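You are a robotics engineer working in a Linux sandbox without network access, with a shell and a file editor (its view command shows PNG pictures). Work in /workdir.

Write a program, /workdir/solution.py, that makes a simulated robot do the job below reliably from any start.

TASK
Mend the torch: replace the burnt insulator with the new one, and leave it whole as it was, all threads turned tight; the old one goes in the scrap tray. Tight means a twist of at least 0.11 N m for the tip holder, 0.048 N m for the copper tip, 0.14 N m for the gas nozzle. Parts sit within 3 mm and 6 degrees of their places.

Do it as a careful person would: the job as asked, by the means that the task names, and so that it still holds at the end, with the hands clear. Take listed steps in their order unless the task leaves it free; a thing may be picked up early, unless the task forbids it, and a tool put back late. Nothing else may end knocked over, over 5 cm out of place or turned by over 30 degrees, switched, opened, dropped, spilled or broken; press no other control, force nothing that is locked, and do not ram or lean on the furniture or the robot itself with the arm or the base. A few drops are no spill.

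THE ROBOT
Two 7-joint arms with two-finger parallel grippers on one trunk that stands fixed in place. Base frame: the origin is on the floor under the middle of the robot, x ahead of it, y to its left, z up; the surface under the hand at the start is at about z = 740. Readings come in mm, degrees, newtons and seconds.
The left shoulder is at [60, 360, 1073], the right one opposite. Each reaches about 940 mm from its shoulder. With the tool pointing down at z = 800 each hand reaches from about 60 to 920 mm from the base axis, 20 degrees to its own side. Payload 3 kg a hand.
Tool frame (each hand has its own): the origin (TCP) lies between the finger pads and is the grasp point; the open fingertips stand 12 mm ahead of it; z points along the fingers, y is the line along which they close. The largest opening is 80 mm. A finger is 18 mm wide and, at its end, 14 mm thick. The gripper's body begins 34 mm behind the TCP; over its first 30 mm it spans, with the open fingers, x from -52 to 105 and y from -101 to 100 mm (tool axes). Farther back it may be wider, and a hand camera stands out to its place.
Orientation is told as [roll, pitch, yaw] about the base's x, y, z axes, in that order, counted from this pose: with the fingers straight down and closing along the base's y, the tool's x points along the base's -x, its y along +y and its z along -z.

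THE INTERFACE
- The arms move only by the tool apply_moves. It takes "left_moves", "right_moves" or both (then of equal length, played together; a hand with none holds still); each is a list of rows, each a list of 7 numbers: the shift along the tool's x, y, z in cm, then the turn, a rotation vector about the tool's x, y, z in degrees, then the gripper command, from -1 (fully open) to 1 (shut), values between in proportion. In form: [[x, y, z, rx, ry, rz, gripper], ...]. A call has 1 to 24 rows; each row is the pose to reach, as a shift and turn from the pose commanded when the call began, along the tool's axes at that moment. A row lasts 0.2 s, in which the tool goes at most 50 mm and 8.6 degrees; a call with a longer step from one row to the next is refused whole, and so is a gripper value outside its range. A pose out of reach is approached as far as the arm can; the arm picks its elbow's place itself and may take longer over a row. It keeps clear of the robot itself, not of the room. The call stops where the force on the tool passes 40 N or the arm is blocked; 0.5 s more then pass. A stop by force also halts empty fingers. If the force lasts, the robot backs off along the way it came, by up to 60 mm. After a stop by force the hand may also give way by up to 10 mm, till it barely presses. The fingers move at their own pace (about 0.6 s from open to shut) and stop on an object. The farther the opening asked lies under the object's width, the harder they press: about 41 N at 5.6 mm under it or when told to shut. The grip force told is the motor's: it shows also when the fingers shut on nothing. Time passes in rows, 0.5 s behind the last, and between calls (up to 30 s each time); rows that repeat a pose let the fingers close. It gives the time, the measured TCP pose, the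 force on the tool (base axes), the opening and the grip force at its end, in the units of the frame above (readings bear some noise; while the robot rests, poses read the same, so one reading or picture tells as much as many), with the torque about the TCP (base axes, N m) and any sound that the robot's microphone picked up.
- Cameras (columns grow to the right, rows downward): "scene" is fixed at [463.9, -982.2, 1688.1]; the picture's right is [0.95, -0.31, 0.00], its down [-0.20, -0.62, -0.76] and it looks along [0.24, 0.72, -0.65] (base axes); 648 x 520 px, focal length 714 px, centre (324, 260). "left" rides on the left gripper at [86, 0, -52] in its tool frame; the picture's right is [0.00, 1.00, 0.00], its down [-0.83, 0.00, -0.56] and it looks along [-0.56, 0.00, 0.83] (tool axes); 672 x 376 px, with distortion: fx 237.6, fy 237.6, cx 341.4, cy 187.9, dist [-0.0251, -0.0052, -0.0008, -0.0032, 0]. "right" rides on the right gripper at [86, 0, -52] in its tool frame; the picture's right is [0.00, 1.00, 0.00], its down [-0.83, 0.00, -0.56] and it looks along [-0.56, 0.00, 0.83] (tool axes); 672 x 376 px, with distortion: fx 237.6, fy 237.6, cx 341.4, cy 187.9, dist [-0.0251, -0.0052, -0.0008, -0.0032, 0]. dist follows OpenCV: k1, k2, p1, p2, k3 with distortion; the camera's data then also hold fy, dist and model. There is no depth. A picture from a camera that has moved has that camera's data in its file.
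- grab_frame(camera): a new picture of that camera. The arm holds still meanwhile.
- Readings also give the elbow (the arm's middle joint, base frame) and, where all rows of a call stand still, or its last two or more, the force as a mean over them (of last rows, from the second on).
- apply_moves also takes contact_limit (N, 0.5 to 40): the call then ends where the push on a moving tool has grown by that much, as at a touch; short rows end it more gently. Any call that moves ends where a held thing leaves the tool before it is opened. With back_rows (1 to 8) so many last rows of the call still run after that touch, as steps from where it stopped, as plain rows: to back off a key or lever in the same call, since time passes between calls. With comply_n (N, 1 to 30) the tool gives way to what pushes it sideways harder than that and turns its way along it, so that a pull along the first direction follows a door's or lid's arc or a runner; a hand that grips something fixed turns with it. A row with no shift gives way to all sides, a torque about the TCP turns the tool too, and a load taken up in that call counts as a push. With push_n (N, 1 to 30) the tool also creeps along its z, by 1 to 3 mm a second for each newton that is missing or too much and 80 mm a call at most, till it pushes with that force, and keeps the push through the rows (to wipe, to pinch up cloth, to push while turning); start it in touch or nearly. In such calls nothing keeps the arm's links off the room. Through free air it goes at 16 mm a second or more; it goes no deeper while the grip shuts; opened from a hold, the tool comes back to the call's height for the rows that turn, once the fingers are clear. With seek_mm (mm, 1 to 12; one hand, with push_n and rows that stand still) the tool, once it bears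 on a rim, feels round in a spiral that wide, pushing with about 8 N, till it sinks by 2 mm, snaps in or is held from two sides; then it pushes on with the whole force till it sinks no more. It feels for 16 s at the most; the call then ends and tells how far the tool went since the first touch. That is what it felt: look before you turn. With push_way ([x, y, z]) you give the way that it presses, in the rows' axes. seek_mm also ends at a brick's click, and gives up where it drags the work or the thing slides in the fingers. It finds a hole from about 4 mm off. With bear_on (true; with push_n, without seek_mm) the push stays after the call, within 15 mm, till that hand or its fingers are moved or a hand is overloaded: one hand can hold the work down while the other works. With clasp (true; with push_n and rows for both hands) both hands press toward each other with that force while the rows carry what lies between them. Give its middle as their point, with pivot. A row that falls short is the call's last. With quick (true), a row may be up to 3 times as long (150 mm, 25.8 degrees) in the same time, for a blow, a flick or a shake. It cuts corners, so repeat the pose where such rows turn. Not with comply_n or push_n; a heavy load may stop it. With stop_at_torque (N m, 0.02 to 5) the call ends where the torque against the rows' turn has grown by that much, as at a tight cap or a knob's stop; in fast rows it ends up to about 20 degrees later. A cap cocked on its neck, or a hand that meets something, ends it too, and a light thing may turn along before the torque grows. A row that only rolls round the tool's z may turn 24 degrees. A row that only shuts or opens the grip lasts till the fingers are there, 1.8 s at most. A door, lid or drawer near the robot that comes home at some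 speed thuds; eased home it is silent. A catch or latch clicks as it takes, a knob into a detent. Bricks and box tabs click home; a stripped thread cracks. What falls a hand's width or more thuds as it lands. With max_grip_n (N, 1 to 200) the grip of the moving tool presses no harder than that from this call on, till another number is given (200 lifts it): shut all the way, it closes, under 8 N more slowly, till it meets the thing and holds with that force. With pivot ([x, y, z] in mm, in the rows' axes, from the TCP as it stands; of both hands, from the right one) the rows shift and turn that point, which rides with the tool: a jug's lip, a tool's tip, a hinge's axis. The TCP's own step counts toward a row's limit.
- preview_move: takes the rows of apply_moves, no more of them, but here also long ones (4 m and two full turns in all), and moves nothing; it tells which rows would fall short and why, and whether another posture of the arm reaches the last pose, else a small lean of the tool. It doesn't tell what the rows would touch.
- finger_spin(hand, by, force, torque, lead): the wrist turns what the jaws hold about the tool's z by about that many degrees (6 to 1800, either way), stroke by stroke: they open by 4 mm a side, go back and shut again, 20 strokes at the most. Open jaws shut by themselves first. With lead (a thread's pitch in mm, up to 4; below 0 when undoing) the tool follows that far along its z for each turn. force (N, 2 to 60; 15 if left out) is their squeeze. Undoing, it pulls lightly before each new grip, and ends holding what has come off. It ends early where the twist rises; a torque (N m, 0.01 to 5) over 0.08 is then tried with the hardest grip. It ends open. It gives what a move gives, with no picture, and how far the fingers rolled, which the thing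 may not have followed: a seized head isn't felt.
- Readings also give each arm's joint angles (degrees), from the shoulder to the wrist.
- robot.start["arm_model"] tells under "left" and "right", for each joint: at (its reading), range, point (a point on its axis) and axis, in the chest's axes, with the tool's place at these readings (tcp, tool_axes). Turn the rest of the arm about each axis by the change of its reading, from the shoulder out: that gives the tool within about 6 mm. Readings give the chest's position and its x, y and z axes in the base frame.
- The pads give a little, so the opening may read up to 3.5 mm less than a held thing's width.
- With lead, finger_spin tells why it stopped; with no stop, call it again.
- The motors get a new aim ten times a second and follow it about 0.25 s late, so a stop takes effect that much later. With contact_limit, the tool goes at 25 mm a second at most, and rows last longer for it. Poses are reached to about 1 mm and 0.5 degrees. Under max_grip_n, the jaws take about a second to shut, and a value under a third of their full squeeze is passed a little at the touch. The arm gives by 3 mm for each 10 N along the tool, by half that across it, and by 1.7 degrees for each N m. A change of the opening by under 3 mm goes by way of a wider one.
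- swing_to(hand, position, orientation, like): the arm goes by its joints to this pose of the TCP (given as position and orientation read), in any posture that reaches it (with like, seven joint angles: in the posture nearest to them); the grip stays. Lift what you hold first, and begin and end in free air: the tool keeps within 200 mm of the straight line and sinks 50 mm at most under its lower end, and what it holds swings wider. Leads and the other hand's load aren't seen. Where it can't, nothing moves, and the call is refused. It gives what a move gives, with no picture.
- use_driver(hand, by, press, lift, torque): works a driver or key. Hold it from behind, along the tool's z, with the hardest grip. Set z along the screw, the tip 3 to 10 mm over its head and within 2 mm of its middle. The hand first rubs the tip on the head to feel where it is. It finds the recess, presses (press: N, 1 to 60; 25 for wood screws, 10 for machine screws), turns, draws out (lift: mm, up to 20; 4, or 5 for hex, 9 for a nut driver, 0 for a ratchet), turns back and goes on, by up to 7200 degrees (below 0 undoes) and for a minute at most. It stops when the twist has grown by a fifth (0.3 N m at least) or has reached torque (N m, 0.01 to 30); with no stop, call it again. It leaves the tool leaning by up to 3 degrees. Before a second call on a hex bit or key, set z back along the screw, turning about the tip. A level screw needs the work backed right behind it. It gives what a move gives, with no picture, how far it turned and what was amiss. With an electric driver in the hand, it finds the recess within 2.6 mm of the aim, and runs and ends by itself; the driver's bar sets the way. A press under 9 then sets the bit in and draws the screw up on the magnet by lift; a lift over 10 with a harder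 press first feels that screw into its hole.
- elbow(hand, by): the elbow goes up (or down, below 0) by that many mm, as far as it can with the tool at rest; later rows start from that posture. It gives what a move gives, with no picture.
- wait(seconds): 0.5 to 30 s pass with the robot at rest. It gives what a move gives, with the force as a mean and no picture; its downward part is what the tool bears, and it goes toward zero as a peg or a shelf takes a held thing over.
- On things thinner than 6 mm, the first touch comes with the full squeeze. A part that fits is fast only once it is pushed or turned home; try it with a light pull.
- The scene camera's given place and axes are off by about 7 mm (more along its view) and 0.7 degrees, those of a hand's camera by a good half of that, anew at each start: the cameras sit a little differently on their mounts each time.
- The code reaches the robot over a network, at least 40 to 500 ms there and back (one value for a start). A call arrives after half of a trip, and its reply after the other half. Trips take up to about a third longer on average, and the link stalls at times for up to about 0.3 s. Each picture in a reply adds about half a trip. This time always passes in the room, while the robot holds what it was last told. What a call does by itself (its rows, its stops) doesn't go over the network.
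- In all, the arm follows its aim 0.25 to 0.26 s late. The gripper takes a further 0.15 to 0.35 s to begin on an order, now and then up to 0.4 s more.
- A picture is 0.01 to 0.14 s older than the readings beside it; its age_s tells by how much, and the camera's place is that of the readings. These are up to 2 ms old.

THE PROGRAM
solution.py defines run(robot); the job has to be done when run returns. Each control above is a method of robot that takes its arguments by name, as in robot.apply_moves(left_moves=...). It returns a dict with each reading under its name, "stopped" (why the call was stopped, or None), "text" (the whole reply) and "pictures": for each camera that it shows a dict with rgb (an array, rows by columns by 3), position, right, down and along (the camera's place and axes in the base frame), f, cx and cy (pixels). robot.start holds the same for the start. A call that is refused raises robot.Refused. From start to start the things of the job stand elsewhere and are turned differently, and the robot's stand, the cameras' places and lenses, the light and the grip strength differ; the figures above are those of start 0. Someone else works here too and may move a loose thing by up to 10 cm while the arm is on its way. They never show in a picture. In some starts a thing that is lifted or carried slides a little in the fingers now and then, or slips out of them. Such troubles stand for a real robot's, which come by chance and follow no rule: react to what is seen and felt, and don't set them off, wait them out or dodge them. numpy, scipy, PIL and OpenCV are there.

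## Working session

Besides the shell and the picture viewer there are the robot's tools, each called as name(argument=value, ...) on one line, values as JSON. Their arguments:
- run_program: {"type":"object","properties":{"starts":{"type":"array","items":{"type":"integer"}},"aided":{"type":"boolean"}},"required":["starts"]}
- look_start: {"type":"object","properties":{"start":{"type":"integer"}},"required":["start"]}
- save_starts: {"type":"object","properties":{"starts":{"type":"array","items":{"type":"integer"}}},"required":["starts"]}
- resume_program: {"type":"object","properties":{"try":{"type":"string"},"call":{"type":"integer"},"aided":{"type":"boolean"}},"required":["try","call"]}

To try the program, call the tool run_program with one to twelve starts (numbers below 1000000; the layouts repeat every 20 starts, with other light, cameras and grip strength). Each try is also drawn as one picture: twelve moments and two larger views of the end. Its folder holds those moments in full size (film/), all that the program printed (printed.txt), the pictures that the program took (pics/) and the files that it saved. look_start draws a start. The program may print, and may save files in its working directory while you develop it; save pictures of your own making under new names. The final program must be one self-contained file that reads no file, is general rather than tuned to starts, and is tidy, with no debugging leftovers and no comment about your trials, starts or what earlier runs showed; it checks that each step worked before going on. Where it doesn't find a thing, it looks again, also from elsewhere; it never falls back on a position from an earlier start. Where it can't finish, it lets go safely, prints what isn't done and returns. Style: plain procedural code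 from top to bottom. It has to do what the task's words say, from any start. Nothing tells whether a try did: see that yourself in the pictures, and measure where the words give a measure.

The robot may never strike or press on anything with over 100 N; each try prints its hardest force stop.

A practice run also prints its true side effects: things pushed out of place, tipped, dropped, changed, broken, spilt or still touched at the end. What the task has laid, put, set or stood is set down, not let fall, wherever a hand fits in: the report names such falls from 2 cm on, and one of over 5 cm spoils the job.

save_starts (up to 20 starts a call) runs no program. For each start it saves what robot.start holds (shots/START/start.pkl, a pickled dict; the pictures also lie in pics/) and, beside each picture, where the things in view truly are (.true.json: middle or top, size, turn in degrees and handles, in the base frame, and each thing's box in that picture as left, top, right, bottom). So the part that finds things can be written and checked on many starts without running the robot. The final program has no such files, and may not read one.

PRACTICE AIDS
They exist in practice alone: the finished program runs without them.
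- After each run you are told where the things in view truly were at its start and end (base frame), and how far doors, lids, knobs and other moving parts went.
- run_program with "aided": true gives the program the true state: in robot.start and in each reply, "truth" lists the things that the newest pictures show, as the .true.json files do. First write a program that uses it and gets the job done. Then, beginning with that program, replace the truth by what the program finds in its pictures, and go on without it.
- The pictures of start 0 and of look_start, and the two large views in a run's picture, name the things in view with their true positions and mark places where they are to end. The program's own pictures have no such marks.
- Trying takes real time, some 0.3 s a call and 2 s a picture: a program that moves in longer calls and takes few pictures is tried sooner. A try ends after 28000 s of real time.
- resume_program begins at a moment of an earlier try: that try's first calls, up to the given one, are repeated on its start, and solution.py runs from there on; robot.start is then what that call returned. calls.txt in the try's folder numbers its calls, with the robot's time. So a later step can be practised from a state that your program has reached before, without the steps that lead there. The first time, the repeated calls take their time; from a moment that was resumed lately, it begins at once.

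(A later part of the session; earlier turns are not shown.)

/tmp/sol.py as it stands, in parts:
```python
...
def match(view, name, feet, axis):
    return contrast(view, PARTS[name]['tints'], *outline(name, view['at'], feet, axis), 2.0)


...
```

```bash
cd /workdir/runs/033_start84; grep -n -E 'tighten|Trouble|turned' log.txt | cut -c1-150 | awk 'NR%1==0' | head -150
```

```text
214:   # holder turned 1446.7862824778522
217:187 408 r travel<tighten_holder [695.4, -93.2, 917.9] [0.4, -47.0, 69.7] F[0.4, -0.1, -0.1] T0.03 op30.3/0  
218:188 410 r tighten_holder [704.0, -72.2, 869.1] [0.4, -47.0, 69.9] F[-0.1, -0.2, 0.8] T0.02 op30.3/0  
219:189 411 r settle<tighten_holder [703.5, -72.6, 868.6] [0.4, -46.9, 69.8] F[0.7, -0.1, -0.2] T0.00 op30.3/0  
220:190 412 r settle<tighten_holder [702.3, -72.1, 868.6] [0.4, -46.9, 69.8] F[0.5, 0.1, 0.3] T-0.02 op30.3/0  
221:191 415 r tighten_holder [710.8, -50.8, 846.5] [0.4, -46.9, 69.8] F[0.1, -0.4, 0.1] T0.00 op30.3/0  
222:192 417 r set_gap<tighten_holder [710.0, -50.4, 846.2] [0.4, -46.9, 69.9] F[-3.4, 1.1, -0.2] T0.01 op18.5/44  
223:193 417 r turn_tight<tighten_holder [710.0, -50.4, 846.2] [0.3, -47.0, 67.5] F[-3.1, 0.4, 0.4] T0.11 op18.2/44  
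224:194 418 r turn_tight<tighten_holder [710.0, -50.5, 846.2] [0.1, -47.1, 65.2] F[-2.0, 0.8, 1.0] T0.13 op18.2/44  
225:195 419 r mean_twist<turn_tight<tighten_holder [710.0, -50.5, 846.2] [0.1, -47.0, 65.1] F[-3.2, 1.2, -0.2] T0.05 op18.3/44  
226:196 420 r mean_twist<turn_tight<tighten_holder [710.0, -50.5, 846.2] [0.1, -47.0, 65.1] F[-3.4, 0.7, 0.0] T0.10 op18.3/44  
227:197 421 r turn_tight<tighten_holder [709.9, -50.7, 846.3] [0.0, -47.1, 62.8] F[-3.6, 1.0, 0.0] T0.11 op18.3/44  
228:198 422 r turn_tight<tighten_holder [709.8, -50.7, 846.3] [0.0, -46.9, 60.2] F[-3.0, 0.9, 0.6] T0.13 op18.2/44  
229:199 423 r mean_twist<turn_tight<tighten_holder [709.8, -50.7, 846.3] [0.0, -46.9, 60.1] F[-2.6, 2.3, -0.3] T0.08 op18.2/44  
230:200 424 r mean_twist<turn_tight<tighten_holder [709.8, -50.7, 846.3] [0.0, -46.9, 60.1] F[-1.9, 1.4, 0.7] T0.06 op18.2/44  
231:201 425 r turn_tight<tighten_holder [709.8, -50.7, 846.3] [0.0, -47.0, 57.5] F[-4.0, 2.3, 0.1] T0.02 op18.2/44  
232:202 426 r turn_tight<tighten_holder [710.0, -50.5, 846.3] [-0.1, -46.7, 55.2] F[-3.4, 0.6, 0.2] T-0.04 op17.9/44  
233:203 427 r turn_tight<tighten_holder [710.0, -50.3, 846.3] [0.0, -46.8, 52.7] F[-1.7, 1.4, 1.5] T-0.05 op17.7/45  
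234:204 428 r turn_tight<tighten_holder [710.1, -50.3, 846.3] [0.0, -46.9, 50.2] F[-2.3, 1.6, -0.3] T-0.04 op17.4/44  
235:205 428 r turn_tight<tighten_holder [710.0, -50.3, 846.3] [0.0, -46.9, 47.5] F[-3.8, 2.8, -0.2] T-0.09 op17.0/44  
236:206 429 r turn_tight<tighten_holder [709.8, -50.5, 846.3] [0.0, -47.0, 45.0] F[-4.1, 1.4, 0.6] T-0.15 op16.9/44  
237:207 430 r turn_tight<tighten_holder [709.8, -50.4, 846.3] [0.0, -47.0, 42.6] F[-4.0, 2.1, 0.1] T-0.05 op16.3/44  
238:208 431 r turn_tight<tighten_holder [709.7, -50.5, 846.3] [0.0, -47.0, 40.5] F[-4.1, 1.2, 0.0] T0.12 op16.3/44  
239:209 432 r mean_twist<turn_tight<tighten_holder [709.7, -50.5, 846.3] [0.0, -47.1, 40.3] F[-2.7, 2.1, -0.8] T0.04 op16.3/44  
240:210 433 r mean_twist<turn_tight<tighten_holder [709.7, -50.5, 846.3] [0.1, -47.0, 40.3] F[-3.9, 2.2, 0.9] T0.04 op16.3/44  
241:211 434 r turn_tight<tighten_holder [709.6, -50.5, 846.3] [0.0, -47.1, 38.0] F[-3.5, 0.0, -0.2] T0.15 op16.2/44  
242:212 435 r mean_twist<turn_tight<tighten_holder [709.6, -50.5, 846.3] [0.0, -47.1, 37.9] F[-3.7, 2.0, 0.8] T0.10 op16.2/44  
243:213 436 r mean_twist<turn_tight<tighten_holder [709.6, -50.5, 846.3] [0.0, -47.0, 37.9] F[-4.1, 0.6, -0.4] T0.07 op16.2/44  
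244:214 437 r turn_tight<tighten_holder [709.5, -50.6, 846.3] [0.0, -47.0, 35.6] F[-4.7, 1.8, 0.5] T0.23 op16.2/44  
245:215 438 r mean_twist<turn_tight<tighten_holder [709.5, -50.6, 846.3] [0.0, -47.0, 35.4] F[-2.9, 2.6, 0.0] T0.14 op16.2/44  
246:216 439 r mean_twist<turn_tight<tighten_holder [709.5, -50.6, 846.3] [0.0, -47.0, 35.3] F[-2.9, 3.1, -0.3] T0.10 op16.2/44  
247:217 440 r turn_tight<tighten_holder [709.5, -50.6, 846.3] [0.0, -47.0, 33.3] F[-3.4, 1.1, -0.4] T0.26 op16.2/44  
248:218 441 r mean_twist<turn_tight<tighten_holder [709.5, -50.6, 846.3] [0.0, -47.0, 33.0] F[-3.1, 3.0, -0.2] T0.09 op16.2/44  
249:219 442 r mean_twist<turn_tight<tighten_holder [709.5, -50.6, 846.3] [0.1, -47.0, 32.9] F[-3.2, 4.7, 0.5] T0.14 op16.2/44  
250:220 443 r turn_tight<tighten_holder [709.5, -50.6, 846.3] [0.1, -46.9, 30.9] F[-4.9, 1.5, 0.0] T0.27 op16.2/44  
251:221 444 r mean_twist<turn_tight<tighten_holder [709.5, -50.5, 846.3] [0.1, -46.9, 30.6] F[-5.8, 0.6, 0.6] T0.05 op16.2/44  
252:222 446 r mean_twist<turn_tight<tighten_holder [709.5, -50.6, 846.3] [0.2, -46.9, 30.5] F[-5.0, 2.1, -0.6] T0.07 op16.2/44  
253:223 446 r turn_tight<tighten_holder [709.5, -50.5, 846.3] [0.2, -46.8, 28.4] F[-5.2, 1.1, -0.4] T0.35 op16.3/44  
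254:224 447 r mean_twist<turn_tight<tighten_holder [709.5, -50.5, 846.3] [0.2, -46.8, 28.1] F[-4.5, 2.5, -0.7] T0.30 op16.3/44  
255:225 448 r mean_twist<turn_tight<tighten_holder [709.5, -50.5, 846.3] [0.2, -46.8, 28.0] F[-5.3, 4.3, 0.0] T0.08 op16.3/44  
256:226 449 r turn_tight<tighten_holder [709.7, -50.3, 846.3] [-0.2, -46.8, 26.1] F[-4.9, 1.2, 0.3] T0.41 op16.5/44  
257:227 450 r mean_twist<turn_tight<tighten_holder [709.7, -50.3, 846.3] [-0.1, -46.8, 25.7] F[-4.1, 3.5, 0.4] T0.27 op16.5/44  
258:228 452 r mean_twist<turn_tight<tighten_holder [709.7, -50.3, 846.3] [-0.1, -46.8, 25.6] F[-5.1, 2.9, 0.3] T0.24 op16.5/44  
259:229 454 r set_gap<tighten_holder [709.8, -50.4, 846.4] [-0.1, -46.8, 25.7] F[-0.5, 0.2, 0.4] T0.00 op30.4/0  
260:230 456 r tighten_holder [669.1, -70.2, 915.5] [-0.1, -46.7, 25.2] F[0.6, 0.0, 0.6] T0.04 op30.4/0  
261:231 458 r travel<reach_onto_torch<tighten [710.1, -50.8, 919.2] [0.0, 0.4, 55.4] F[-0.5, 0.2, -0.1] T-0.02 op28.5/0  
262:232 461 r reach_onto_torch<tighten<tighten_tip [710.3, -51.1, 872.8] [0.0, 0.3, 55.3] F[0.2, 0.2, -0.3] T-0.02 op28.5/0  
263:233 462 r set_gap<grip<tighten [709.8, -50.6, 872.9] [0.1, 0.3, 55.4] F[-1.9, 1.7, 0.6] T0.07 op11.3/44  
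264:234 463 r turn_tight<tighten<tighten_tip [709.9, -50.6, 872.9] [0.1, 0.3, 53.1] F[-4.0, 1.3, 1.1] T0.19 op11.3/44  
265:235 464 r mean_twist<turn_tight<tighten [709.9, -50.6, 872.9] [0.1, 0.3, 53.1] F[-3.1, 0.4, 1.0] T0.11 op11.3/44  
266:236 465 r mean_twist<turn_tight<tighten [709.9, -50.6, 872.9] [0.2, 0.3, 53.1] F[-3.2, 0.3, 1.1] T0.14 op11.3/44  
267:237 466 r set_gap<leave_torch<tighten [710.3, -51.7, 872.8] [0.2, 0.3, 52.6] F[1.4, 0.3, 0.3] T0.00 op26.0/0  
268:238 468 r leave_torch<tighten<tighten_tip [711.0, -52.4, 924.9] [0.2, 0.3, 52.6] F[0.3, 0.3, 0.4] T-0.01 op26.0/0  
269:239 PIC right tighten<tighten_tip | nins [709, -50, 824] y80 t0; thol [710, -50, 844] y60 t0; ctip [710, -50, 870] y60 t0; gnoz [561, 0, 781] y-16
339:   # nozzle turned 1305.0862824778521
342:304 621 r travel<reach_onto_torch<tighten [710.1, -51.0, 924.3] [0.1, 0.2, 55.5] F[-0.2, -0.8, -0.6] T-0.04 op44.1/0  
343:305 624 r reach_onto_torch<tighten<tighten_nozzle [710.0, -51.3, 861.9] [0.1, 0.2, 55.2] F[0.4, 0.9, 0.5] T-0.01 op44.1/0  
344:306 625 r set_gap<grip<tighten [709.7, -50.8, 861.9] [0.2, 0.3, 55.2] F[-1.7, 1.2, 1.1] T-0.01 op28.1/44  
345:307 626 r turn_tight<tighten<tighten_nozzle [709.7, -50.7, 861.9] [0.1, 0.0, 52.6] F[-5.9, -1.4, 0.9] T0.04 op28.1/44  
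346:308 627 r turn_tight<tighten<tighten_nozzle [709.7, -50.7, 861.9] [0.1, 0.0, 50.3] F[-6.3, -1.3, 0.8] T0.01 op28.1/44  
347:309 628 r turn_tight<tighten<tighten_nozzle [709.6, -50.7, 861.8] [0.1, 0.0, 47.6] F[-5.9, -1.5, 1.3] T0.00 op28.1/44  
348:310 629 r turn_tight<tighten<tighten_nozzle [709.6, -50.7, 861.8] [0.1, 0.0, 44.9] F[-3.5, -1.2, 1.3] T0.03 op28.1/44  
349:311 630 r turn_tight<tighten<tighten_nozzle [709.6, -50.6, 861.8] [0.1, 0.0, 42.6] F[-4.5, -2.5, 1.1] T0.01 op28.1/44  
350:312 630 r turn_tight<tighten<tighten_nozzle [709.5, -50.6, 861.8] [0.1, 0.0, 40.3] F[-4.4, -0.9, 0.0] T0.04 op28.1/44  
351:313 631 r turn_tight<tighten<tighten_nozzle [709.5, -50.6, 861.8] [0.1, 0.0, 37.5] F[-1.1, 0.3, -0.5] T0.00 op28.1/44  
352:314 632 r turn_tight<tighten<tighten_nozzle [709.5, -50.6, 861.8] [0.1, 0.0, 35.0] F[1.1, 0.5, 0.0] T0.02 op28.1/44  
353:315 633 r turn_tight<tighten<tighten_nozzle [709.5, -50.5, 861.8] [0.0, 0.0, 32.8] F[-2.1, -1.2, -0.2] T0.01 op28.1/44  
354:316 634 r turn_tight<tighten<tighten_nozzle [709.4, -50.5, 861.7] [0.0, 0.0, 30.2] F[-0.4, -0.4, 0.3] T-0.04 op28.1/44  
355:317 634 r turn_tight<tighten<tighten_nozzle [709.4, -50.5, 861.7] [0.0, 0.0, 27.4] F[-3.7, -1.2, 1.8] T-0.02 op28.1/44  
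356:318 635 r turn_tight<tighten<tighten_nozzle [709.4, -50.5, 861.7] [0.0, 0.0, 25.1] F[-3.2, -1.0, 0.4] T-0.02 op28.1/44  
357:319 636 r turn_tight<tighten<tighten_nozzle [709.4, -50.4, 861.7] [0.0, 0.0, 22.5] F[-0.9, 0.9, 1.1] T-0.04 op28.1/44  
358:320 637 r turn_tight<tighten<tighten_nozzle [709.4, -50.4, 861.7] [0.0, 0.0, 20.3] F[0.5, -1.7, -0.4] T-0.01 op28.1/44  
359:321 638 r turn_tight<tighten<tighten_nozzle [709.4, -50.4, 861.7] [0.0, 0.0, 17.5] F[-0.4, 0.0, 0.7] T0.02 op28.1/44  
360:322 638 r turn_tight<tighten<tighten_nozzle [709.3, -50.3, 861.7] [0.0, 0.0, 15.1] F[-0.8, -0.5, -0.9] T0.01 op28.1/44  
361:323 640 r turn_tight<tighten<tighten_nozzle [709.3, -50.3, 861.6] [0.0, 0.0, 12.7] F[0.8, 0.3, -2.2] T-0.04 op28.1/45  
362:324 641 r turn_tight<tighten<tighten_nozzle [709.3, -50.3, 861.6] [0.0, 0.0, 10.2] F[0.1, 0.0, -2.8] T-0.05 op28.1/44  
363:325 642 r turn_tight<tighten<tighten_nozzle [709.0, -50.1, 861.4] [0.0, 0.0, 7.5] F[-0.1, 0.1, -0.4] T0.04 op28.1/44  
364:326 642 r turn_tight<tighten<tighten_nozzle [709.0, -50.1, 861.4] [0.0, 0.0, 5.1] F[-1.1, 1.4, -0.5] T-0.01 op28.1/44  
365:327 643 r turn_tight<tighten<tighten_nozzle [709.0, -50.1, 861.4] [0.0, 0.0, 2.5] F[-0.5, 0.5, -0.3] T0.04 op28.1/44  
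366:328 644 r turn_tight<tighten<tighten_nozzle [709.0, -50.0, 861.4] [0.0, 0.0, 0.2] F[0.3, 1.2, -3.6] T-0.01 op28.1/44  
367:329 645 r turn_tight<tighten<tighten_nozzle [709.0, -50.0, 861.4] [0.0, 0.0, -2.5] F[0.4, -0.6, -2.9] T-0.01 op28.1/44  
368:330 646 r turn_tight<tighten<tighten_nozzle [709.0, -50.0, 861.4] [0.0, 0.0, -4.8] F[-0.1, 0.0, -3.2] T0.02 op28.1/44  
369:331 647 r turn_tight<tighten<tighten_nozzle [709.0, -49.9, 861.3] [0.0, 0.0, -7.6] F[-0.8, 0.1, -0.8] T0.01 op28.1/44  
370:332 649 r set_gap<leave_torch<tighten [709.0, -49.9, 861.1] [0.0, 0.0, -7.6] F[0.3, -0.5, -0.4] T0.00 op42.0/0  
371:333 650 r leave_torch<tighten<tighten_nozzle [708.9, -49.9, 930.2] [0.0, 0.0, -7.6] F[0.3, -0.5, 1.1] T0.02 op42.0/0  
372:334 PIC right tighten<tighten_nozzle | nins [709, -50, 824] y80 t0; ctip [710, -50, 870] y60 t0; gnoz [710, -50, 848] y-23 t0; bins [738, 52, 750]
373:   # Trouble: it is not tight yet
376:337 662 r travel<reach_onto_torch<tighten [710.2, -52.8, 923.8] [0.1, -0.2, 54.9] F[-0.1, -0.3, 0.6] T0.00 op43.7/0  
377:338 664 r settle<reach_onto_torch<tighten [710.1, -51.7, 923.6] [0.1, -0.2, 54.9] F[-0.8, -0.7, 0.3] T0.00 op43.7/0  
378:339 667 r reach_onto_torch<tighten<tighten_nozzle [710.0, -50.4, 861.7] [0.1, -0.2, 54.9] F[-1.1, -0.4, -0.2] T-0.05 op43.7/0  
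379:340 669 r set_gap<grip<tighten [709.9, -50.3, 861.6] [0.1, -0.2, 54.9] F[-0.2, 0.0, -0.5] T-0.04 op28.4/44  
380:341 670 r turn_tight<tighten<tighten_nozzle [709.9, -50.3, 861.6] [0.1, -0.2, 52.5] F[-0.9, 0.5, 0.3] T-0.02 op28.4/44  
381:342 670 r turn_tight<tighten<tighten_nozzle [709.9, -50.3, 861.6] [0.1, -0.2, 50.3] F[-0.8, 0.4, 2.1] T0.01 op28.4/45  
382:343 671 r turn_tight<tighten<tighten_nozzle [709.8, -50.3, 861.6] [0.1, -0.2, 47.7] F[-0.3, 0.1, 1.1] T-0.03 op28.4/44  
383:344 672 r turn_tight<tighten<tighten_nozzle [709.8, -50.3, 861.6] [0.1, -0.2, 45.0] F[0.0, 0.8, -0.2] T-0.02 op28.4/44  
384:345 673 r turn_tight<tighten<tighten_nozzle [709.8, -50.3, 861.6] [0.1, -0.2, 42.7] F[1.0, 0.0, -0.6] T0.02 op28.4/44  
385:346 674 r turn_tight<tighten<tighten_nozzle [709.8, -50.3, 861.5] [0.1, -0.2, 40.3] F[-0.2, 0.7, -0.2] T-0.04 op28.4/44  
386:347 675 r turn_tight<tighten<tighten_nozzle [709.8, -50.3, 861.5] [0.1, -0.2, 37.5] F[0.7, 0.6, -2.2] T-0.01 op28.4/44  
387:348 676 r turn_tight<tighten<tighten_nozzle [709.8, -50.3, 861.5] [0.1, -0.2, 35.0] F[-0.2, -0.5, -4.0] T-0.01 op28.4/44  
388:349 677 r turn_tight<tighten<tighten_nozzle [709.8, -50.3, 861.5] [0.1, -0.2, 32.4] F[-0.9, -0.7, 0.2] T0.00 op28.4/44  
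389:350 678 r turn_tight<tighten<tighten_nozzle [709.8, -50.3, 861.5] [0.1, -0.2, 30.2] F[-0.6, 0.1, -0.6] T0.03 op28.4/44  
390:351 678 r turn_tight<tighten<tighten_nozzle [709.8, -50.3, 861.5] [0.1, -0.2, 27.4] F[-0.6, 0.4, -0.9] T0.02 op28.4/44  
391:352 679 r turn_tight<tighten<tighten_nozzle [709.5, -50.4, 861.5] [-0.1, 0.2, 25.1] F[1.0, 0.4, -1.1] T-0.04 op28.1/44  
392:353 680 r turn_tight<tighten<tighten_nozzle [709.5, -50.4, 861.5] [-0.1, 0.2, 22.7] F[0.7, 0.5, -0.2] T0.02 op28.1/44  
393:354 681 r turn_tight<tighten<tighten_nozzle [709.5, -50.3, 861.5] [-0.1, 0.2, 20.3] F[0.8, -0.5, 0.2] T-0.01 op28.1/44  
394:355 682 r turn_tight<tighten<tighten_nozzle [709.5, -50.3, 861.5] [-0.1, 0.2, 17.6] F[0.5, -0.8, -2.9] T0.00 op28.1/44  
395:356 683 r turn_tight<tighten<tighten_nozzle [709.3, -50.4, 861.8] [-0.1, 0.2, 15.1] F[-0.1, 1.2, -3.6] T0.09 op28.1/44  
396:357 683 r turn_tight<tighten<tighten_nozzle [709.3, -50.4, 861.7] [-0.1, 0.2, 13.0] F[-1.2, -0.7, -3.7] T0.09 op28.1/44  
397:358 684 r turn_tight<tighten<tighten_nozzle [709.3, -50.3, 861.7] [-0.1, 0.2, 10.5] F[-0.6, -0.6, -3.2] T0.03 op28.1/45  
398:359 685 r turn_tight<tighten<tighten_nozzle [709.3, -50.3, 861.7] [-0.1, 0.2, 8.0] F[-0.5, -0.5, -3.5] T0.10 op28.1/44  
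399:360 686 r turn_tight<tighten<tighten_nozzle [709.3, -50.3, 861.7] [0.0, 0.2, 5.4] F[-0.2, -1.5, -0.6] T0.15 op28.1/44  
400:361 687 r turn_tight<tighten<tighten_nozzle [709.3, -50.3, 861.7] [0.0, 0.2, 3.1] F[-0.2, -0.2, 0.2] T0.21 op28.1/44  
401:362 688 r mean_twist<turn_tight<tighten [709.3, -50.3, 861.7] [0.0, 0.2, 3.1] F[-0.3, -0.3, 0.3] T0.16 op28.1/44  
402:363 689 r mean_twist<turn_tight<tighten [709.3, -50.3, 861.7] [0.0, 0.2, 2.9] F[0.3, -0.8, 0.1] T0.22 op28.1/44  
403:364 690 r turn_tight<tighten<tighten_nozzle [709.3, -50.2, 861.7] [0.0, 0.2, 0.4] F[-0.8, 0.2, 0.3] T0.19 op28.1/44  
404:365 691 r mean_twist<turn_tight<tighten [709.3, -50.2, 861.7] [0.0, 0.2, 0.4] F[-0.4, 0.2, 0.2] T0.19 op28.1/44  
405:366 692 r mean_twist<turn_tight<tighten [709.3, -50.2, 861.7] [0.0, 0.2, 0.4] F[0.0, -0.1, -0.6] T0.16 op28.1/44  
406:367 693 r turn_tight<tighten<tighten_nozzle [709.3, -50.2, 861.7] [0.0, 0.2, -2.1] F[-0.5, 0.4, 0.9] T0.20 op28.1/44  
407:368 694 r mean_twist<turn_tight<tighten [709.3, -50.2, 861.7] [0.0, 0.2, -2.2] F[0.1, -0.5, 0.4] T0.21 op28.1/44  
408:369 695 r mean_twist<turn_tight<tighten [709.3, -50.2, 861.7] [0.0, 0.2, -2.2] F[-0.1, 0.5, 0.4] T0.16 op28.1/44  
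409:370 696 r turn_tight<tighten<tighten_nozzle [709.3, -50.2, 861.7] [0.0, 0.2, -4.3] F[-0.3, 0.3, -2.0] T0.21 op28.1/44  
410:371 697 r mean_twist<turn_tight<tighten [709.3, -50.2, 861.7] [0.0, 0.2, -4.3] F[0.0, 0.6, -2.6] T0.23 op28.1/45  
411:372 698 r mean_twist<turn_tight<tighten [709.3, -50.2, 861.7] [0.0, 0.2, -4.3] F[0.2, 0.0, -2.8] T0.21 op28.1/44  
412:373 700 r set_gap<leave_torch<tighten [709.7, -50.2, 862.2] [-0.1, 0.0, -5.0] F[0.1, 0.2, -0.7] T0.01 op41.8/0  
413:374 702 r leave_torch<tighten<tighten_nozzle [708.4, -50.8, 929.7] [-0.1, 0.0, -5.0] F[-0.1, 0.5, -1.2] T-0.03 op41.8/0  
414:375 PIC right tighten<tighten_nozzle | nins [709, -50, 824] y80 t0; ctip [710, -50, 870] y60 t0; gnoz [710, -50, 847] y-80 t0; bins [738, 52, 750]
415:   # Trouble: it is not tight yet
418:378 714 r travel<reach_onto_torch<tighten [710.1, -50.6, 923.1] [-0.2, -0.1, 55.0] F[-0.9, 0.6, -0.8] T0.06 op43.8/0  
419:379 717 r reach_onto_torch<tighten<tighten_nozzle [709.9, -50.5, 862.3] [-0.2, -0.1, 55.0] F[0.7, 0.4, -0.4] T-0.02 op43.8/0  
420:380 719 r set_gap<grip<tighten [709.7, -50.5, 862.1] [-0.2, -0.1, 55.0] F[-0.7, 0.7, 0.2] T0.01 op27.9/44  
421:381 720 r turn_tight<tighten<tighten_nozzle [709.7, -50.5, 862.1] [-0.2, -0.1, 53.1] F[-0.6, 0.5, 0.3] T0.24 op27.9/44  
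422:382 721 r mean_twist<turn_tight<tighten [709.7, -50.5, 862.1] [-0.2, -0.1, 53.0] F[-0.4, 0.4, -0.1] T0.21 op27.9/44  
423:383 722 r mean_twist<turn_tight<tighten [709.7, -50.5, 862.1] [-0.2, -0.1, 53.0] F[0.5, -0.5, 0.3] T0.21 op27.9/44  
424:384 723 r turn_tight<tighten<tighten_nozzle [709.7, -50.5, 862.1] [-0.1, 0.0, 51.3] F[0.1, -0.5, 0.2] T0.68 op27.9/44  
425:385 724 r mean_twist<turn_tight<tighten [709.7, -50.5, 862.1] [-0.1, 0.0, 51.2] F[0.5, -0.3, 0.1] T0.68 op27.9/44  
426:386 725 r mean_twist<turn_tight<tighten [709.7, -50.5, 862.1] [-0.1, 0.0, 51.1] F[0.7, -0.6, -0.1] T0.68 op27.9/44  
427:387 726 r set_gap<leave_torch<tighten [709.7, -50.7, 861.9] [-0.1, 0.0, 50.1] F[0.2, 0.5, 0.4] T-0.03 op41.9/0  
428:388 728 r leave_torch<tighten<tighten_nozzle [709.5, -50.9, 928.8] [-0.1, 0.0, 50.1] F[0.5, 1.3, -0.2] T0.00 op41.9/0  
429:389 PIC right tighten<tighten_nozzle | nins [709, -50, 824] y80 t0; ctip [710, -50, 870] y60 t0; gnoz [710, -50, 847] y-82 t0; bins [738, 52, 750]
```

View /workdir/runs/033_start81/film.png

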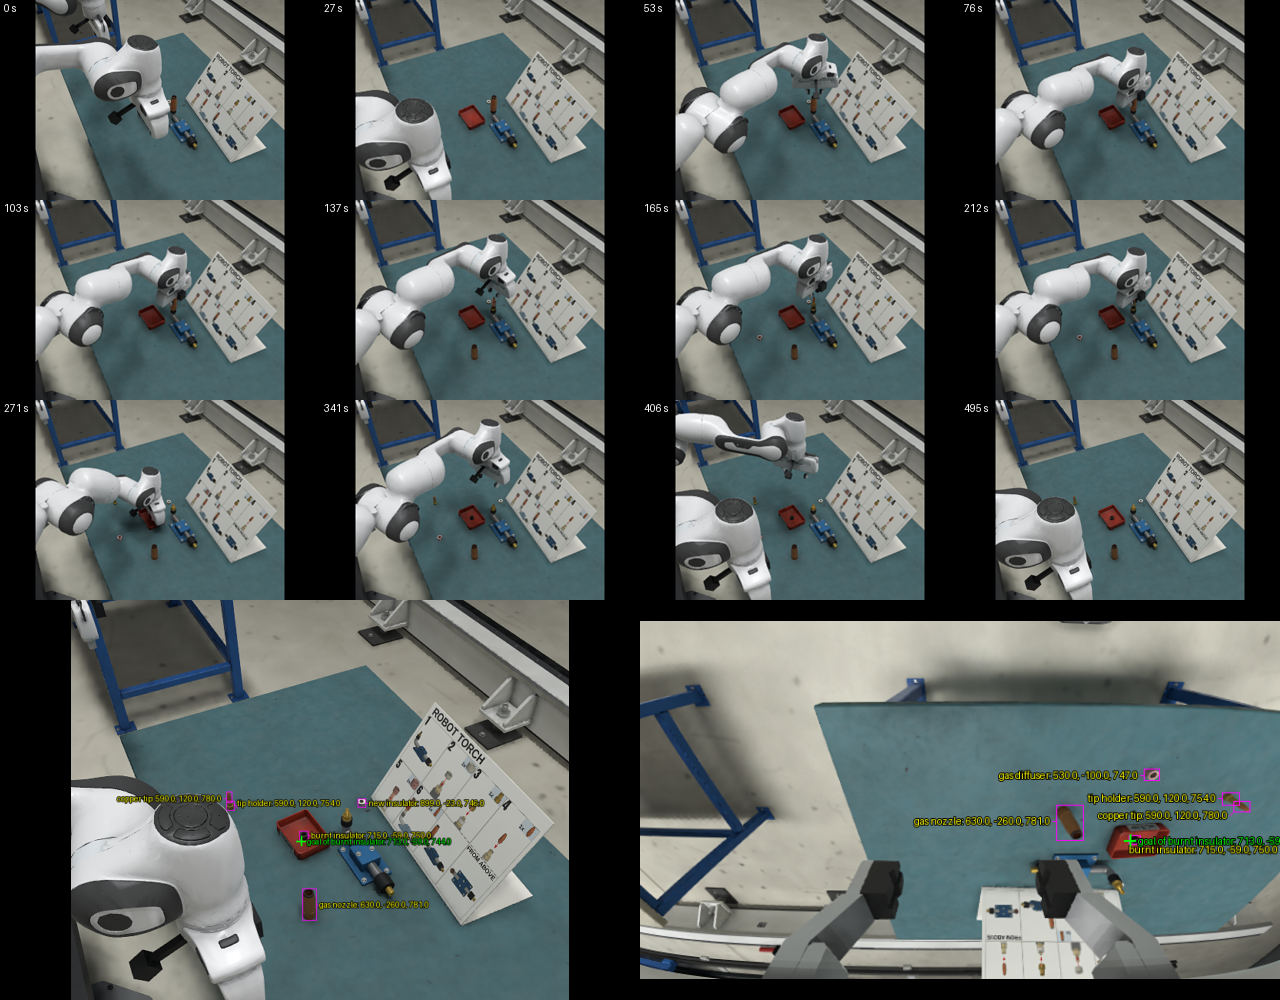

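```bash
cd /workdir/runs/033_start84; sed -n '305,341p' log.txt | cut -c1-210; cd ..; for n in holder nozzle; do echo $n; grep -h "# $n turned" 03[0-3]_*/log.txt 02[679]_*/log.txt | awk '{printf "%d ", $4}'; echo; done; for n in holder nozzle; do echo $n; grep -h "# $n off at" 03[0-3]_*/log.txt | awk '{printf "%.2f ", $5}'; echo; done
```

```text
   #   lying? [561.4   0.6 781.2] None 0.87
271 520 r travel<pick_up<fetch [560.8, 0.4, 855.7] [0.2, 0.1, 35.7] F[0.1, 0.2, -0.7] T0.03 op44.1/0  
272 524 r pick_up<fetch<take [560.6, -0.5, 794.3] [0.2, 0.1, 35.7] F[-0.1, 0.6, -0.1] T0.03 op42.2/0  
273 526 r set_gap<pick_up<fetch [560.5, -0.5, 794.2] [0.2, 0.1, 35.7] F[0.1, 0.3, -0.6] T-0.02 op28.2/27  
274 528 r pick_up<fetch<take [561.0, 0.8, 849.1] [0.2, 0.1, 35.7] F[0.9, 0.7, -1.5] T-0.01 op28.2/27  
275 PIC right pick_up<fetch<take | nins [709, -50, 824] y80 t0; gdif [710, -51, 849] y-84 t0; thol [710, -50, 844] y60 t0; ctip [710, -50, 870] y60 t0; gnoz [561, 1, 837] y-162 t0; stra [739, 54, 755] y112 t0
276 531 r travel<hover<slide_on [561.4, -1.4, 1013.9] [0.2, 0.1, 35.7] F[-0.3, 0.1, -1.5] T0.03 op28.2/26  
277 533 r travel<hover<slide_on [711.1, -50.4, 1014.4] [-0.2, -0.2, 115.1] F[-0.1, -1.1, -1.7] T0.01 op28.2/26  
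278 534 r travel<hover<slide_on [710.7, -49.7, 998.7] [-0.3, 0.1, 115.5] F[0.1, 0.1, -1.3] T0.02 op28.2/26  
279 PIC right slide_on<screw_on | nins [709, -50, 824] y80 t0; gdif [710, -51, 849] y-84 t0; thol [710, -50, 844] y60 t0; ctip [710, -50, 870] y60 t0; gnoz [711, -50, 985] y-82 t0; bins [738, 52, 750] y-93 t0; 
280 538 r slide_on<screw_on [710.4, -50.7, 943.0] [-0.1, 0.1, 115.6] F[-0.2, 0.2, -0.8] T0.03 op28.2/26  
281 542 r lower_until_touch<slide_on<screw_on [711.0, -49.9, 910.7] [-0.1, 0.1, 115.6] F[-0.3, 0.4, -2.5] T0.01 op28.2/26 row 19 : F changed by as much as was asked; the commanded po 
   # nozzle high by 44.5
282 562 r slide_on<screw_on [710.3, -50.6, 865.6] [0.0, 0.5, 113.9] F[0.2, -11.1, 8.9] T-0.01 op27.9/25  ['the right tool went since the first touch: [-0.1, 0.0, -0.3]']
   # nozzle after seek -0.6
283 PIC right slide_on<screw_on | nins [709, -50, 824] y80 t0; ctip [710, -50, 870] y60 t0; gnoz [710, -50, 853] y-81 t0; bins [738, 52, 750] y-93 t0; stra [739, 54, 755] y112 t0
284 565 r screw_on [709.7, -49.8, 864.5] [-0.1, 0.6, -64.3] F[-3.1, -9.1, 11.3] T-0.04 op27.9/25  
285 566 r comes_off<screw_on [709.7, -49.8, 864.5] [-0.1, 0.5, -64.1] F[4.7, -6.4, 1.6] T0.00 op27.9/25  
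286 567 r comes_off<screw_on [709.6, -49.8, 864.5] [-0.1, 0.5, -64.2] F[9.5, -7.1, -4.7] T-0.04 op27.9/26  
287 568 r comes_off<screw_on [709.7, -49.7, 864.5] [-0.1, 0.4, -64.2] F[4.6, -8.0, 9.4] T0.01 op27.9/25  
288 573 r regrip<screw_on [707.2, -44.5, 860.1] [0.2, -0.4, 116.3] F[2.1, 1.3, 2.6] T0.08 op27.9/44  
289 576 r turn<screw_on [712.8, -55.5, 859.5] [0.0, 0.0, -64.2] F[11.8, -14.4, 2.2] T0.02 op27.9/44  
290 580 r regrip<screw_on [707.1, -44.2, 859.8] [0.2, -0.5, 116.2] F[1.3, 2.6, 2.6] T0.08 op28.8/44  
291 583 r turn<screw_on [712.2, -54.9, 858.8] [0.0, 0.1, -64.5] F[11.3, -13.8, 0.5] T-0.06 op28.7/44  
292 587 r regrip<screw_on [707.1, -44.1, 859.5] [0.2, -0.2, 116.3] F[5.1, 3.0, 1.7] T0.06 op28.8/44  
293 589 r turn<screw_on [712.0, -43.7, 859.2] [0.2, -0.4, 70.4] F[4.3, 2.4, 0.3] T0.02 op28.8/45 row 4 : the torque grew by the amount asked; the commanded p 
294 592 r regrip<screw_on [710.2, -50.4, 864.3] [-0.2, 0.0, 114.9] F[1.0, -0.3, -0.6] T0.05 op28.2/44  
295 594 r turn<screw_on [709.8, -49.9, 863.2] [-0.1, 0.0, -65.1] F[0.0, 4.0, -0.1] T-0.03 op28.2/44  
296 599 r regrip<screw_on [710.1, -50.6, 863.9] [0.0, 0.1, 115.3] F[2.6, 1.1, 0.4] T0.01 op28.1/44  
297 601 r turn<screw_on [709.8, -49.7, 862.7] [0.0, 0.1, -65.3] F[2.0, 3.7, 0.3] T-0.02 op28.1/44  
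298 605 r regrip<screw_on [710.1, -50.6, 862.9] [0.0, 0.4, 114.9] F[2.2, 0.6, 0.2] T0.00 op28.1/45  
299 608 r turn<screw_on [709.7, -49.8, 861.7] [0.0, 0.1, -65.4] F[2.4, 2.1, 0.0] T0.05 op28.1/44  
300 612 r regrip<screw_on [710.0, -50.3, 861.3] [0.0, 0.2, 114.9] F[0.5, 2.1, -0.2] T0.02 op28.2/44  
301 614 r turn<screw_on [709.7, -50.0, 860.3] [0.1, 0.1, -65.3] F[0.0, 4.3, -0.1] T-0.03 op28.2/44  
   # nozzle turned 1305.0862824778521
302 615 r set_gap<leave_torch<screw_on [710.0, -50.5, 862.1] [0.1, 0.1, -64.8] F[0.9, -0.1, -1.8] T0.03 op42.0/0  
303 617 r leave_torch<screw_on [710.2, -50.7, 930.0] [0.1, 0.1, -64.8] F[-0.7, -0.1, 0.7] T0.04 op42.0/0  
holder
1451 1452 1455 1466 1446 1452 1460 1446 1448 1449 1458 1451 1458 1450 1461 1448 1447 1459 1452 1446 1462 1455 1459 1449 1448 1455 1460 1462 1460 1446 1487 1464 1452 1449 1451 1459 1447 1447 1462 1459 1448 1453 1464 1458 1451 1463 1448 1447 1453 1448 1447 1452 1449 1450 
nozzle
1066 1069 1066 1062 1065 1067 1067 1069 1069 1074 1071 1072 1073 1071 1065 1072 1074 1070 1070 1069 1066 1067 1068 1067 1068 1060 1068 1066 1064 1305 1074 1067 1071 1072 1074 1067 1060 1064 1079 1068 1063 1064 1069 1071 1071 1072 1067 1072 1063 1069 1069 1066 1069 
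holder
-0.50 -0.50 0.00 -0.50 -0.50 -0.50 -0.50 -0.50 -0.50 -0.50 -0.50 -0.50 -0.50 0.00 -0.50 0.00 -0.50 -0.50 -0.50 -0.50 -0.50 -0.50 -0.50 -0.50 0.00 -0.50 -0.50 -0.50 0.00 -0.50 -0.50 -0.50 -0.50 -0.50 
nozzle
0.00 0.00 0.00 0.00 0.00 0.00 0.00 0.00 0.00 0.00 0.00 -0.50 -0.50 -0.50 -0.50 -0.50 0.00 0.00 0.00 0.00 0.00 0.00 0.00 0.00 0.00 0.00 0.00 0.00 0.00 0.00 0.00 0.00 0.00 
```

```bash
cd /workdir/runs; grep -B3 'after seek' 02[4-9]_*/log.txt 03*/log.txt | grep -v '^--' | sed 's/log.txt[-:]//' | cut -c1-200 | grep -v PIC | head -70; cat > /tmp/rg.py <<'E'
import glob,re,numpy as np
D=[]
for d in sorted(glob.glob('02[679]_*')+glob.glob('03*')):
    ax=None
    for l in open(d+'/log.txt'):
        m=re.match(r'\s+# axis \[(.*)\]',l)
        if m: ax=np.array(m.group(1).split(),float)
        m=re.match(r'\s*(\d+) \d+ [lr] regrip\S* \[(.*?)\] \[(.*?)\] F\[(.*?)\]',l)
        if m and ax is not None:
            p=np.array(m.group(2).split(','),float); F=np.array(m.group(4).split(','),float)
            D.append((np.hypot(*(p-ax)[:2]),np.linalg.norm(F[:2]),d,m.group(1)))
a=np.array([x[0] for x in D]); print(len(a),np.percentile(a,[50,90,99,99.5]))
for x in sorted(D,reverse=True)[:16]: print(x)
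E
python /tmp/rg.py
```

```text
024_start13/226 516 r lower_until_touch<slide_on<put_on [710.2, -100.4, 871.8] [0.2, 0.1, 21.3] F[-0.4, 0.0, -0.3] T-0.03 op18.7/27 row 19 : F changed by as much as was asked; the commanded po 
024_start13/   # diffuser foot at 856.4 for 842.0
024_start13/227 522 r slide_on<put_on [709.8, -100.6, 857.2] [0.1, -0.6, 21.2] F[1.4, 0.8, 0.3] T-0.02 op18.7/27 row 2 : it sank and bears again, or is held from two sides;  ['the right tool went sinc
024_start13/   # diffuser after seek 841.8
024_start14/209 425 l lower_until_touch<slide_on<put_on [659.3, 49.9, 875.2] [-0.2, 0.1, -27.5] F[-0.5, 0.4, -0.4] T0.02 op19.2/26 row 16 : F changed by as much as was asked; the commanded po 
024_start14/   # diffuser foot at 861.0 for 842.0
024_start14/210 428 l slide_on<put_on [659.8, 50.3, 860.0] [-0.1, -0.3, -27.5] F[-0.8, -0.8, 0.5] T0.02 op19.2/26 row 2 : it sank and bears again, or is held from two sides;  ['the left tool went sinc
024_start14/   # diffuser after seek 845.8
024_start15/120 286 r lower_until_touch<slide_on<put_on [760.4, -100.6, 850.5] [0.0, -0.1, 20.4] F[-0.8, -0.3, 1.3] T0.00 op19.6/25 row 6 : F changed by as much as was asked; the commanded pos 
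024_start15/   # new foot at 835.2 for 818.0
024_start15/121 292 r slide_on<put_on [759.6, -100.7, 833.0] [0.1, -0.8, 20.4] F[1.0, 1.4, 1.5] T0.05 op19.6/24 row 2 : it sank and bears again, or is held from two sides;  ['the right tool went since
024_start15/   # new after seek 817.7
024_start15/219 461 r lower_until_touch<slide_on<put_on [759.5, -99.8, 871.9] [0.2, 0.0, 19.9] F[-0.4, -0.8, 0.1] T-0.02 op19.1/26 row 19 : F changed by as much as was asked; the commanded po 
024_start15/   # diffuser foot at 857.1 for 842.0
024_start15/220 464 r slide_on<put_on [759.2, -100.5, 856.6] [0.4, -0.2, 19.9] F[-0.3, -1.5, 0.7] T0.01 op19.1/26 row 2 : it sank and bears again, or is held from two sides;  ['the right tool went sin
024_start15/   # diffuser after seek 841.8
024_start15/239 498 r lower_until_touch<slide_on<screw_on [760.0, -100.4, 875.3] [0.0, 0.2, 110.5] F[0.6, 0.0, -2.4] T0.00 op27.8/25 row 15 : F changed by as much as was asked; the commanded po 
024_start15/   # nozzle foot at 816.5 for 812.0
024_start15/240 506 r slide_on<screw_on [760.1, -100.3, 874.8] [0.3, 0.3, 111.0] F[-1.1, -0.2, -0.4] T0.01 op27.8/24 row 2 : it sank and bears again, or is held from two sides;  ['the right tool went 
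024_start15/   # nozzle after seek 816.0
024_start16/120 256 r lower_until_touch<slide_on<put_on [710.4, -100.9, 851.0] [0.0, -0.1, 21.9] F[0.7, 0.0, -0.2] T0.00 op19.8/30 row 6 : F changed by as much as was asked; the commanded pos 
024_start16/   # new foot at 835.9 for 818.0
024_start16/121 262 r slide_on<put_on [709.1, -101.1, 832.9] [-0.1, -0.7, 21.8] F[2.5, 0.6, 0.8] T-0.02 op19.7/30 row 2 : it sank and bears again, or is held from two sides;  ['the right tool went sin
024_start16/   # new after seek 817.8
024_start16/252 453 r lower_until_touch<slide_on<screw_on [710.4, -100.3, 887.4] [-0.1, 0.1, 111.7] F[0.9, -0.2, -1.0] T0.01 op27.6/24 row 9 : F changed by as much as was asked; the commanded pos 
024_start16/   # nozzle foot at 828.7 for 812.0
024_start16/253 472 r slide_on<screw_on [709.9, -100.2, 869.9] [-0.5, 0.1, 111.7] F[12.6, 6.8, -2.2] T0.00 op27.7/30  ['the right tool went since the first touch: [-0.2, -0.1, -0.4]']
024_start16/   # nozzle after seek 811.2
024_start19/119 292 l lower_until_touch<slide_on<put_on [710.1, 50.5, 850.1] [0.0, 0.0, -25.7] F[0.1, 0.5, -0.9] T0.00 op19.1/28 row 6 : F changed by as much as was asked; the commanded pos 
024_start19/   # new foot at 835.2 for 818.0
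024_start19/120 298 l slide_on<put_on [708.7, 50.2, 832.8] [0.1, -0.8, -25.6] F[2.3, -0.4, 0.4] T-0.01 op19.1/27 row 2 : it sank and bears again, or is held from two sides;  ['the left tool went since
024_start19/   # new after seek 817.9
024_start19/242 520 l lower_until_touch<slide_on<screw_on [710.3, 50.5, 897.1] [0.0, 0.0, 64.6] F[1.3, -0.6, -2.0] T0.00 op23.4/24 row 4 : F changed by as much as was asked; the commanded pos 
024_start19/   # nozzle foot at 838.1 for 812.0
024_start19/243 528 l slide_on<screw_on [710.5, 50.6, 897.0] [0.2, 0.4, 64.4] F[-1.2, -0.4, -0.2] T-0.01 op23.5/25 row 2 : it sank and bears again, or is held from two sides;  ['the left tool went sin
024_start19/   # nozzle after seek 838.0
024_start21/241 456 r lower_until_touch<slide_on<put_on [810.4, -99.7, 864.1] [0.3, 0.2, 19.2] F[0.8, -1.0, -0.5] T0.01 op19.1/29 row 22 : F changed by as much as was asked; the commanded po 
024_start21/   # diffuser foot at 848.9 for 842.0
024_start21/242 461 r slide_on<put_on [810.3, -99.6, 857.0] [0.0, -0.3, 19.1] F[1.3, 0.0, 0.3] T0.01 op19.1/28 row 2 : it sank and bears again, or is held from two sides;  ['the right tool went since 
024_start21/   # diffuser after seek 841.8
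024_start22/221 419 r lower_until_touch<slide_on<put_on [760.4, -100.1, 869.4] [0.0, -0.2, 20.1] F[-0.1, -0.1, -0.9] T-0.03 op20.0/30 row 20 : F changed by as much as was asked; the commanded po 
024_start22/   # diffuser foot at 855.0 for 842.0
024_start22/222 424 r slide_on<put_on [761.4, -99.8, 855.8] [0.0, -0.2, 20.1] F[-0.7, 0.4, 1.4] T0.02 op20.0/30 row 2 : it sank and bears again, or is held from two sides;  ['the right tool went since
024_start22/   # diffuser after seek 841.4
026_start28/241 511 r lower_until_touch<slide_on<put_on [760.6, -99.2, 873.8] [0.0, 0.1, 20.4] F[1.0, 0.5, 0.9] T-0.02 op19.2/27 row 19 : F changed by as much as was asked; the commanded po 
026_start28/   # diffuser high by 16.8
026_start28/242 514 r slide_on<put_on [760.5, -99.5, 858.7] [0.0, 0.1, 20.4] F[0.1, -0.8, 1.6] T-0.04 op19.2/27 row 2 : it sank and bears again, or is held from two sides;  ['the right tool went since
026_start28/   # diffuser after seek 1.7
026_start28/260 549 r lower_until_touch<slide_on<screw_on [760.7, -99.7, 883.0] [-0.2, 0.0, 110.2] F[-0.1, -0.1, -1.5] T-0.01 op28.1/26 row 8 : F changed by as much as was asked; the commanded pos 
026_start28/   # nozzle high by 16.6
026_start28/261 556 r slide_on<screw_on [759.8, -99.5, 866.2] [-0.1, -0.2, 110.5] F[1.1, 1.1, -2.2] T-0.02 op28.1/26 row 2 : it sank and bears again, or is held from two sides;  ['the right tool went 
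026_start28/   # nozzle after seek -0.2
026_start29/286 521 r lower_until_touch<slide_on<put_on [760.9, 0.5, 876.4] [0.1, 0.1, 27.1] F[1.6, 1.0, -1.6] T0.00 op18.9/28 row 16 : F changed by as much as was asked; the commanded po 
026_start29/   # diffuser high by 19.3
026_start29/287 530 r slide_on<put_on [762.0, 1.6, 857.0] [-0.2, 0.1, 26.2] F[-0.1, -1.0, 0.3] T0.03 op18.9/27 row 2 : it sank and bears again, or is held from two sides;  ['the right tool went since 
026_start29/   # diffuser after seek -0.1
026_start30/244 468 r lower_until_touch<slide_on<put_on [659.8, -49.3, 872.0] [0.0, 0.2, 27.4] F[-0.2, 0.0, 0.1] T-0.01 op19.2/26 row 19 : F changed by as much as was asked; the commanded po 
026_start30/   # diffuser high by 14.8
026_start30/245 471 r slide_on<put_on [659.5, -49.7, 856.9] [-0.1, -0.3, 26.9] F[-0.1, -0.2, 0.8] T-0.01 op19.2/26 row 2 : it sank and bears again, or is held from two sides;  ['the right tool went si
026_start30/   # diffuser after seek -0.3
026_start32/344 635 l lower_until_touch<slide_on<screw_on [609.8, 51.1, 912.8] [-0.1, 0.0, 60.5] F[0.9, 1.8, -0.4] T0.02 op28.3/30 row 19 : F changed by as much as was asked; the commanded po 
026_start32/   # nozzle high by 44.7
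026_start32/345 653 l slide_on<screw_on [610.1, 51.2, 911.7] [-0.1, 0.7, 60.9] F[-2.5, -0.5, 6.6] T-0.03 op27.9/28  ['the left tool went since the first touch: [0.5, 0.1, -1.2]']
026_start32/   # nozzle after seek 43.6
026_start33/265 553 r lower_until_touch<slide_on<put_on [710.4, -100.7, 870.6] [0.0, 0.0, 21.6] F[0.5, 0.1, 0.8] T0.03 op19.8/28 row 19 : F changed by as much as was asked; the commanded po 
026_start33/   # diffuser high by 14.6
026_start33/266 557 r slide_on<put_on [710.2, -100.6, 855.8] [-0.1, -0.2, 21.5] F[-0.2, -0.5, 1.1] T0.00 op19.8/27 row 2 : it sank and bears again, or is held from two sides;  ['the right tool went si
026_start33/   # diffuser after seek -0.2
026_start35/237 489 r lower_until_touch<slide_on<put_on [760.6, -100.5, 871.3] [-0.1, 0.1, 20.2] F[-0.2, 0.4, 0.1] T0.01 op19.3/29 row 19 : F changed by as much as was asked; the commanded po 
026_start35/   # diffuser high by 14.8
1561 [0.31622777 0.80622577 1.33416641 1.69544527]
(np.float64(8.438009243891571), np.float64(1.0816653826391966), '026_start32', '352')
(np.float64(6.754257916307304), np.float64(5.9169248769948055), '033_start84', '292')
(np.float64(6.664082832618444), np.float64(2.906888370749727), '033_start84', '290')
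(np.float64(6.350590523722953), np.float64(2.4698178070456938), '033_start84', '288')
(np.float64(6.258594091327562), np.float64(0.5), '026_start32', '351')
(np.float64(4.356604182158347), np.float64(0.7071067811865475), '026_start32', '350')
(np.float64(2.1023796041628544), np.float64(2.3430749027719964), '030_start66', '305')
(np.float64(1.772004514666931), np.float64(1.5), '031_start67', '105')
(np.float64(1.6763054614240291), np.float64(2.5019992006393608), '029_start55', '301')
(np.float64(1.6124515496596874), np.float64(2.137755832643195), '029_start46', '351')
(np.float64(1.486606874731856), np.float64(1.8439088914585775), '033_start76', '43')
(np.float64(1.4560219778561028), np.float64(0.7280109889280517), '033_start76', '39')
(np.float64(1.456021977856096), np.float64(2.3769728648009423), '026_start34', '291')
(np.float64(1.360147050873535), np.float64(1.2529964086141667), '029_start55', '299')
(np.float64(1.3453624047073558), np.float64(3.157530680769389), '026_start34', '176')
(np.float64(1.3341664064126273), np.float64(2.6476404589747453), '031_start79', '195')
```

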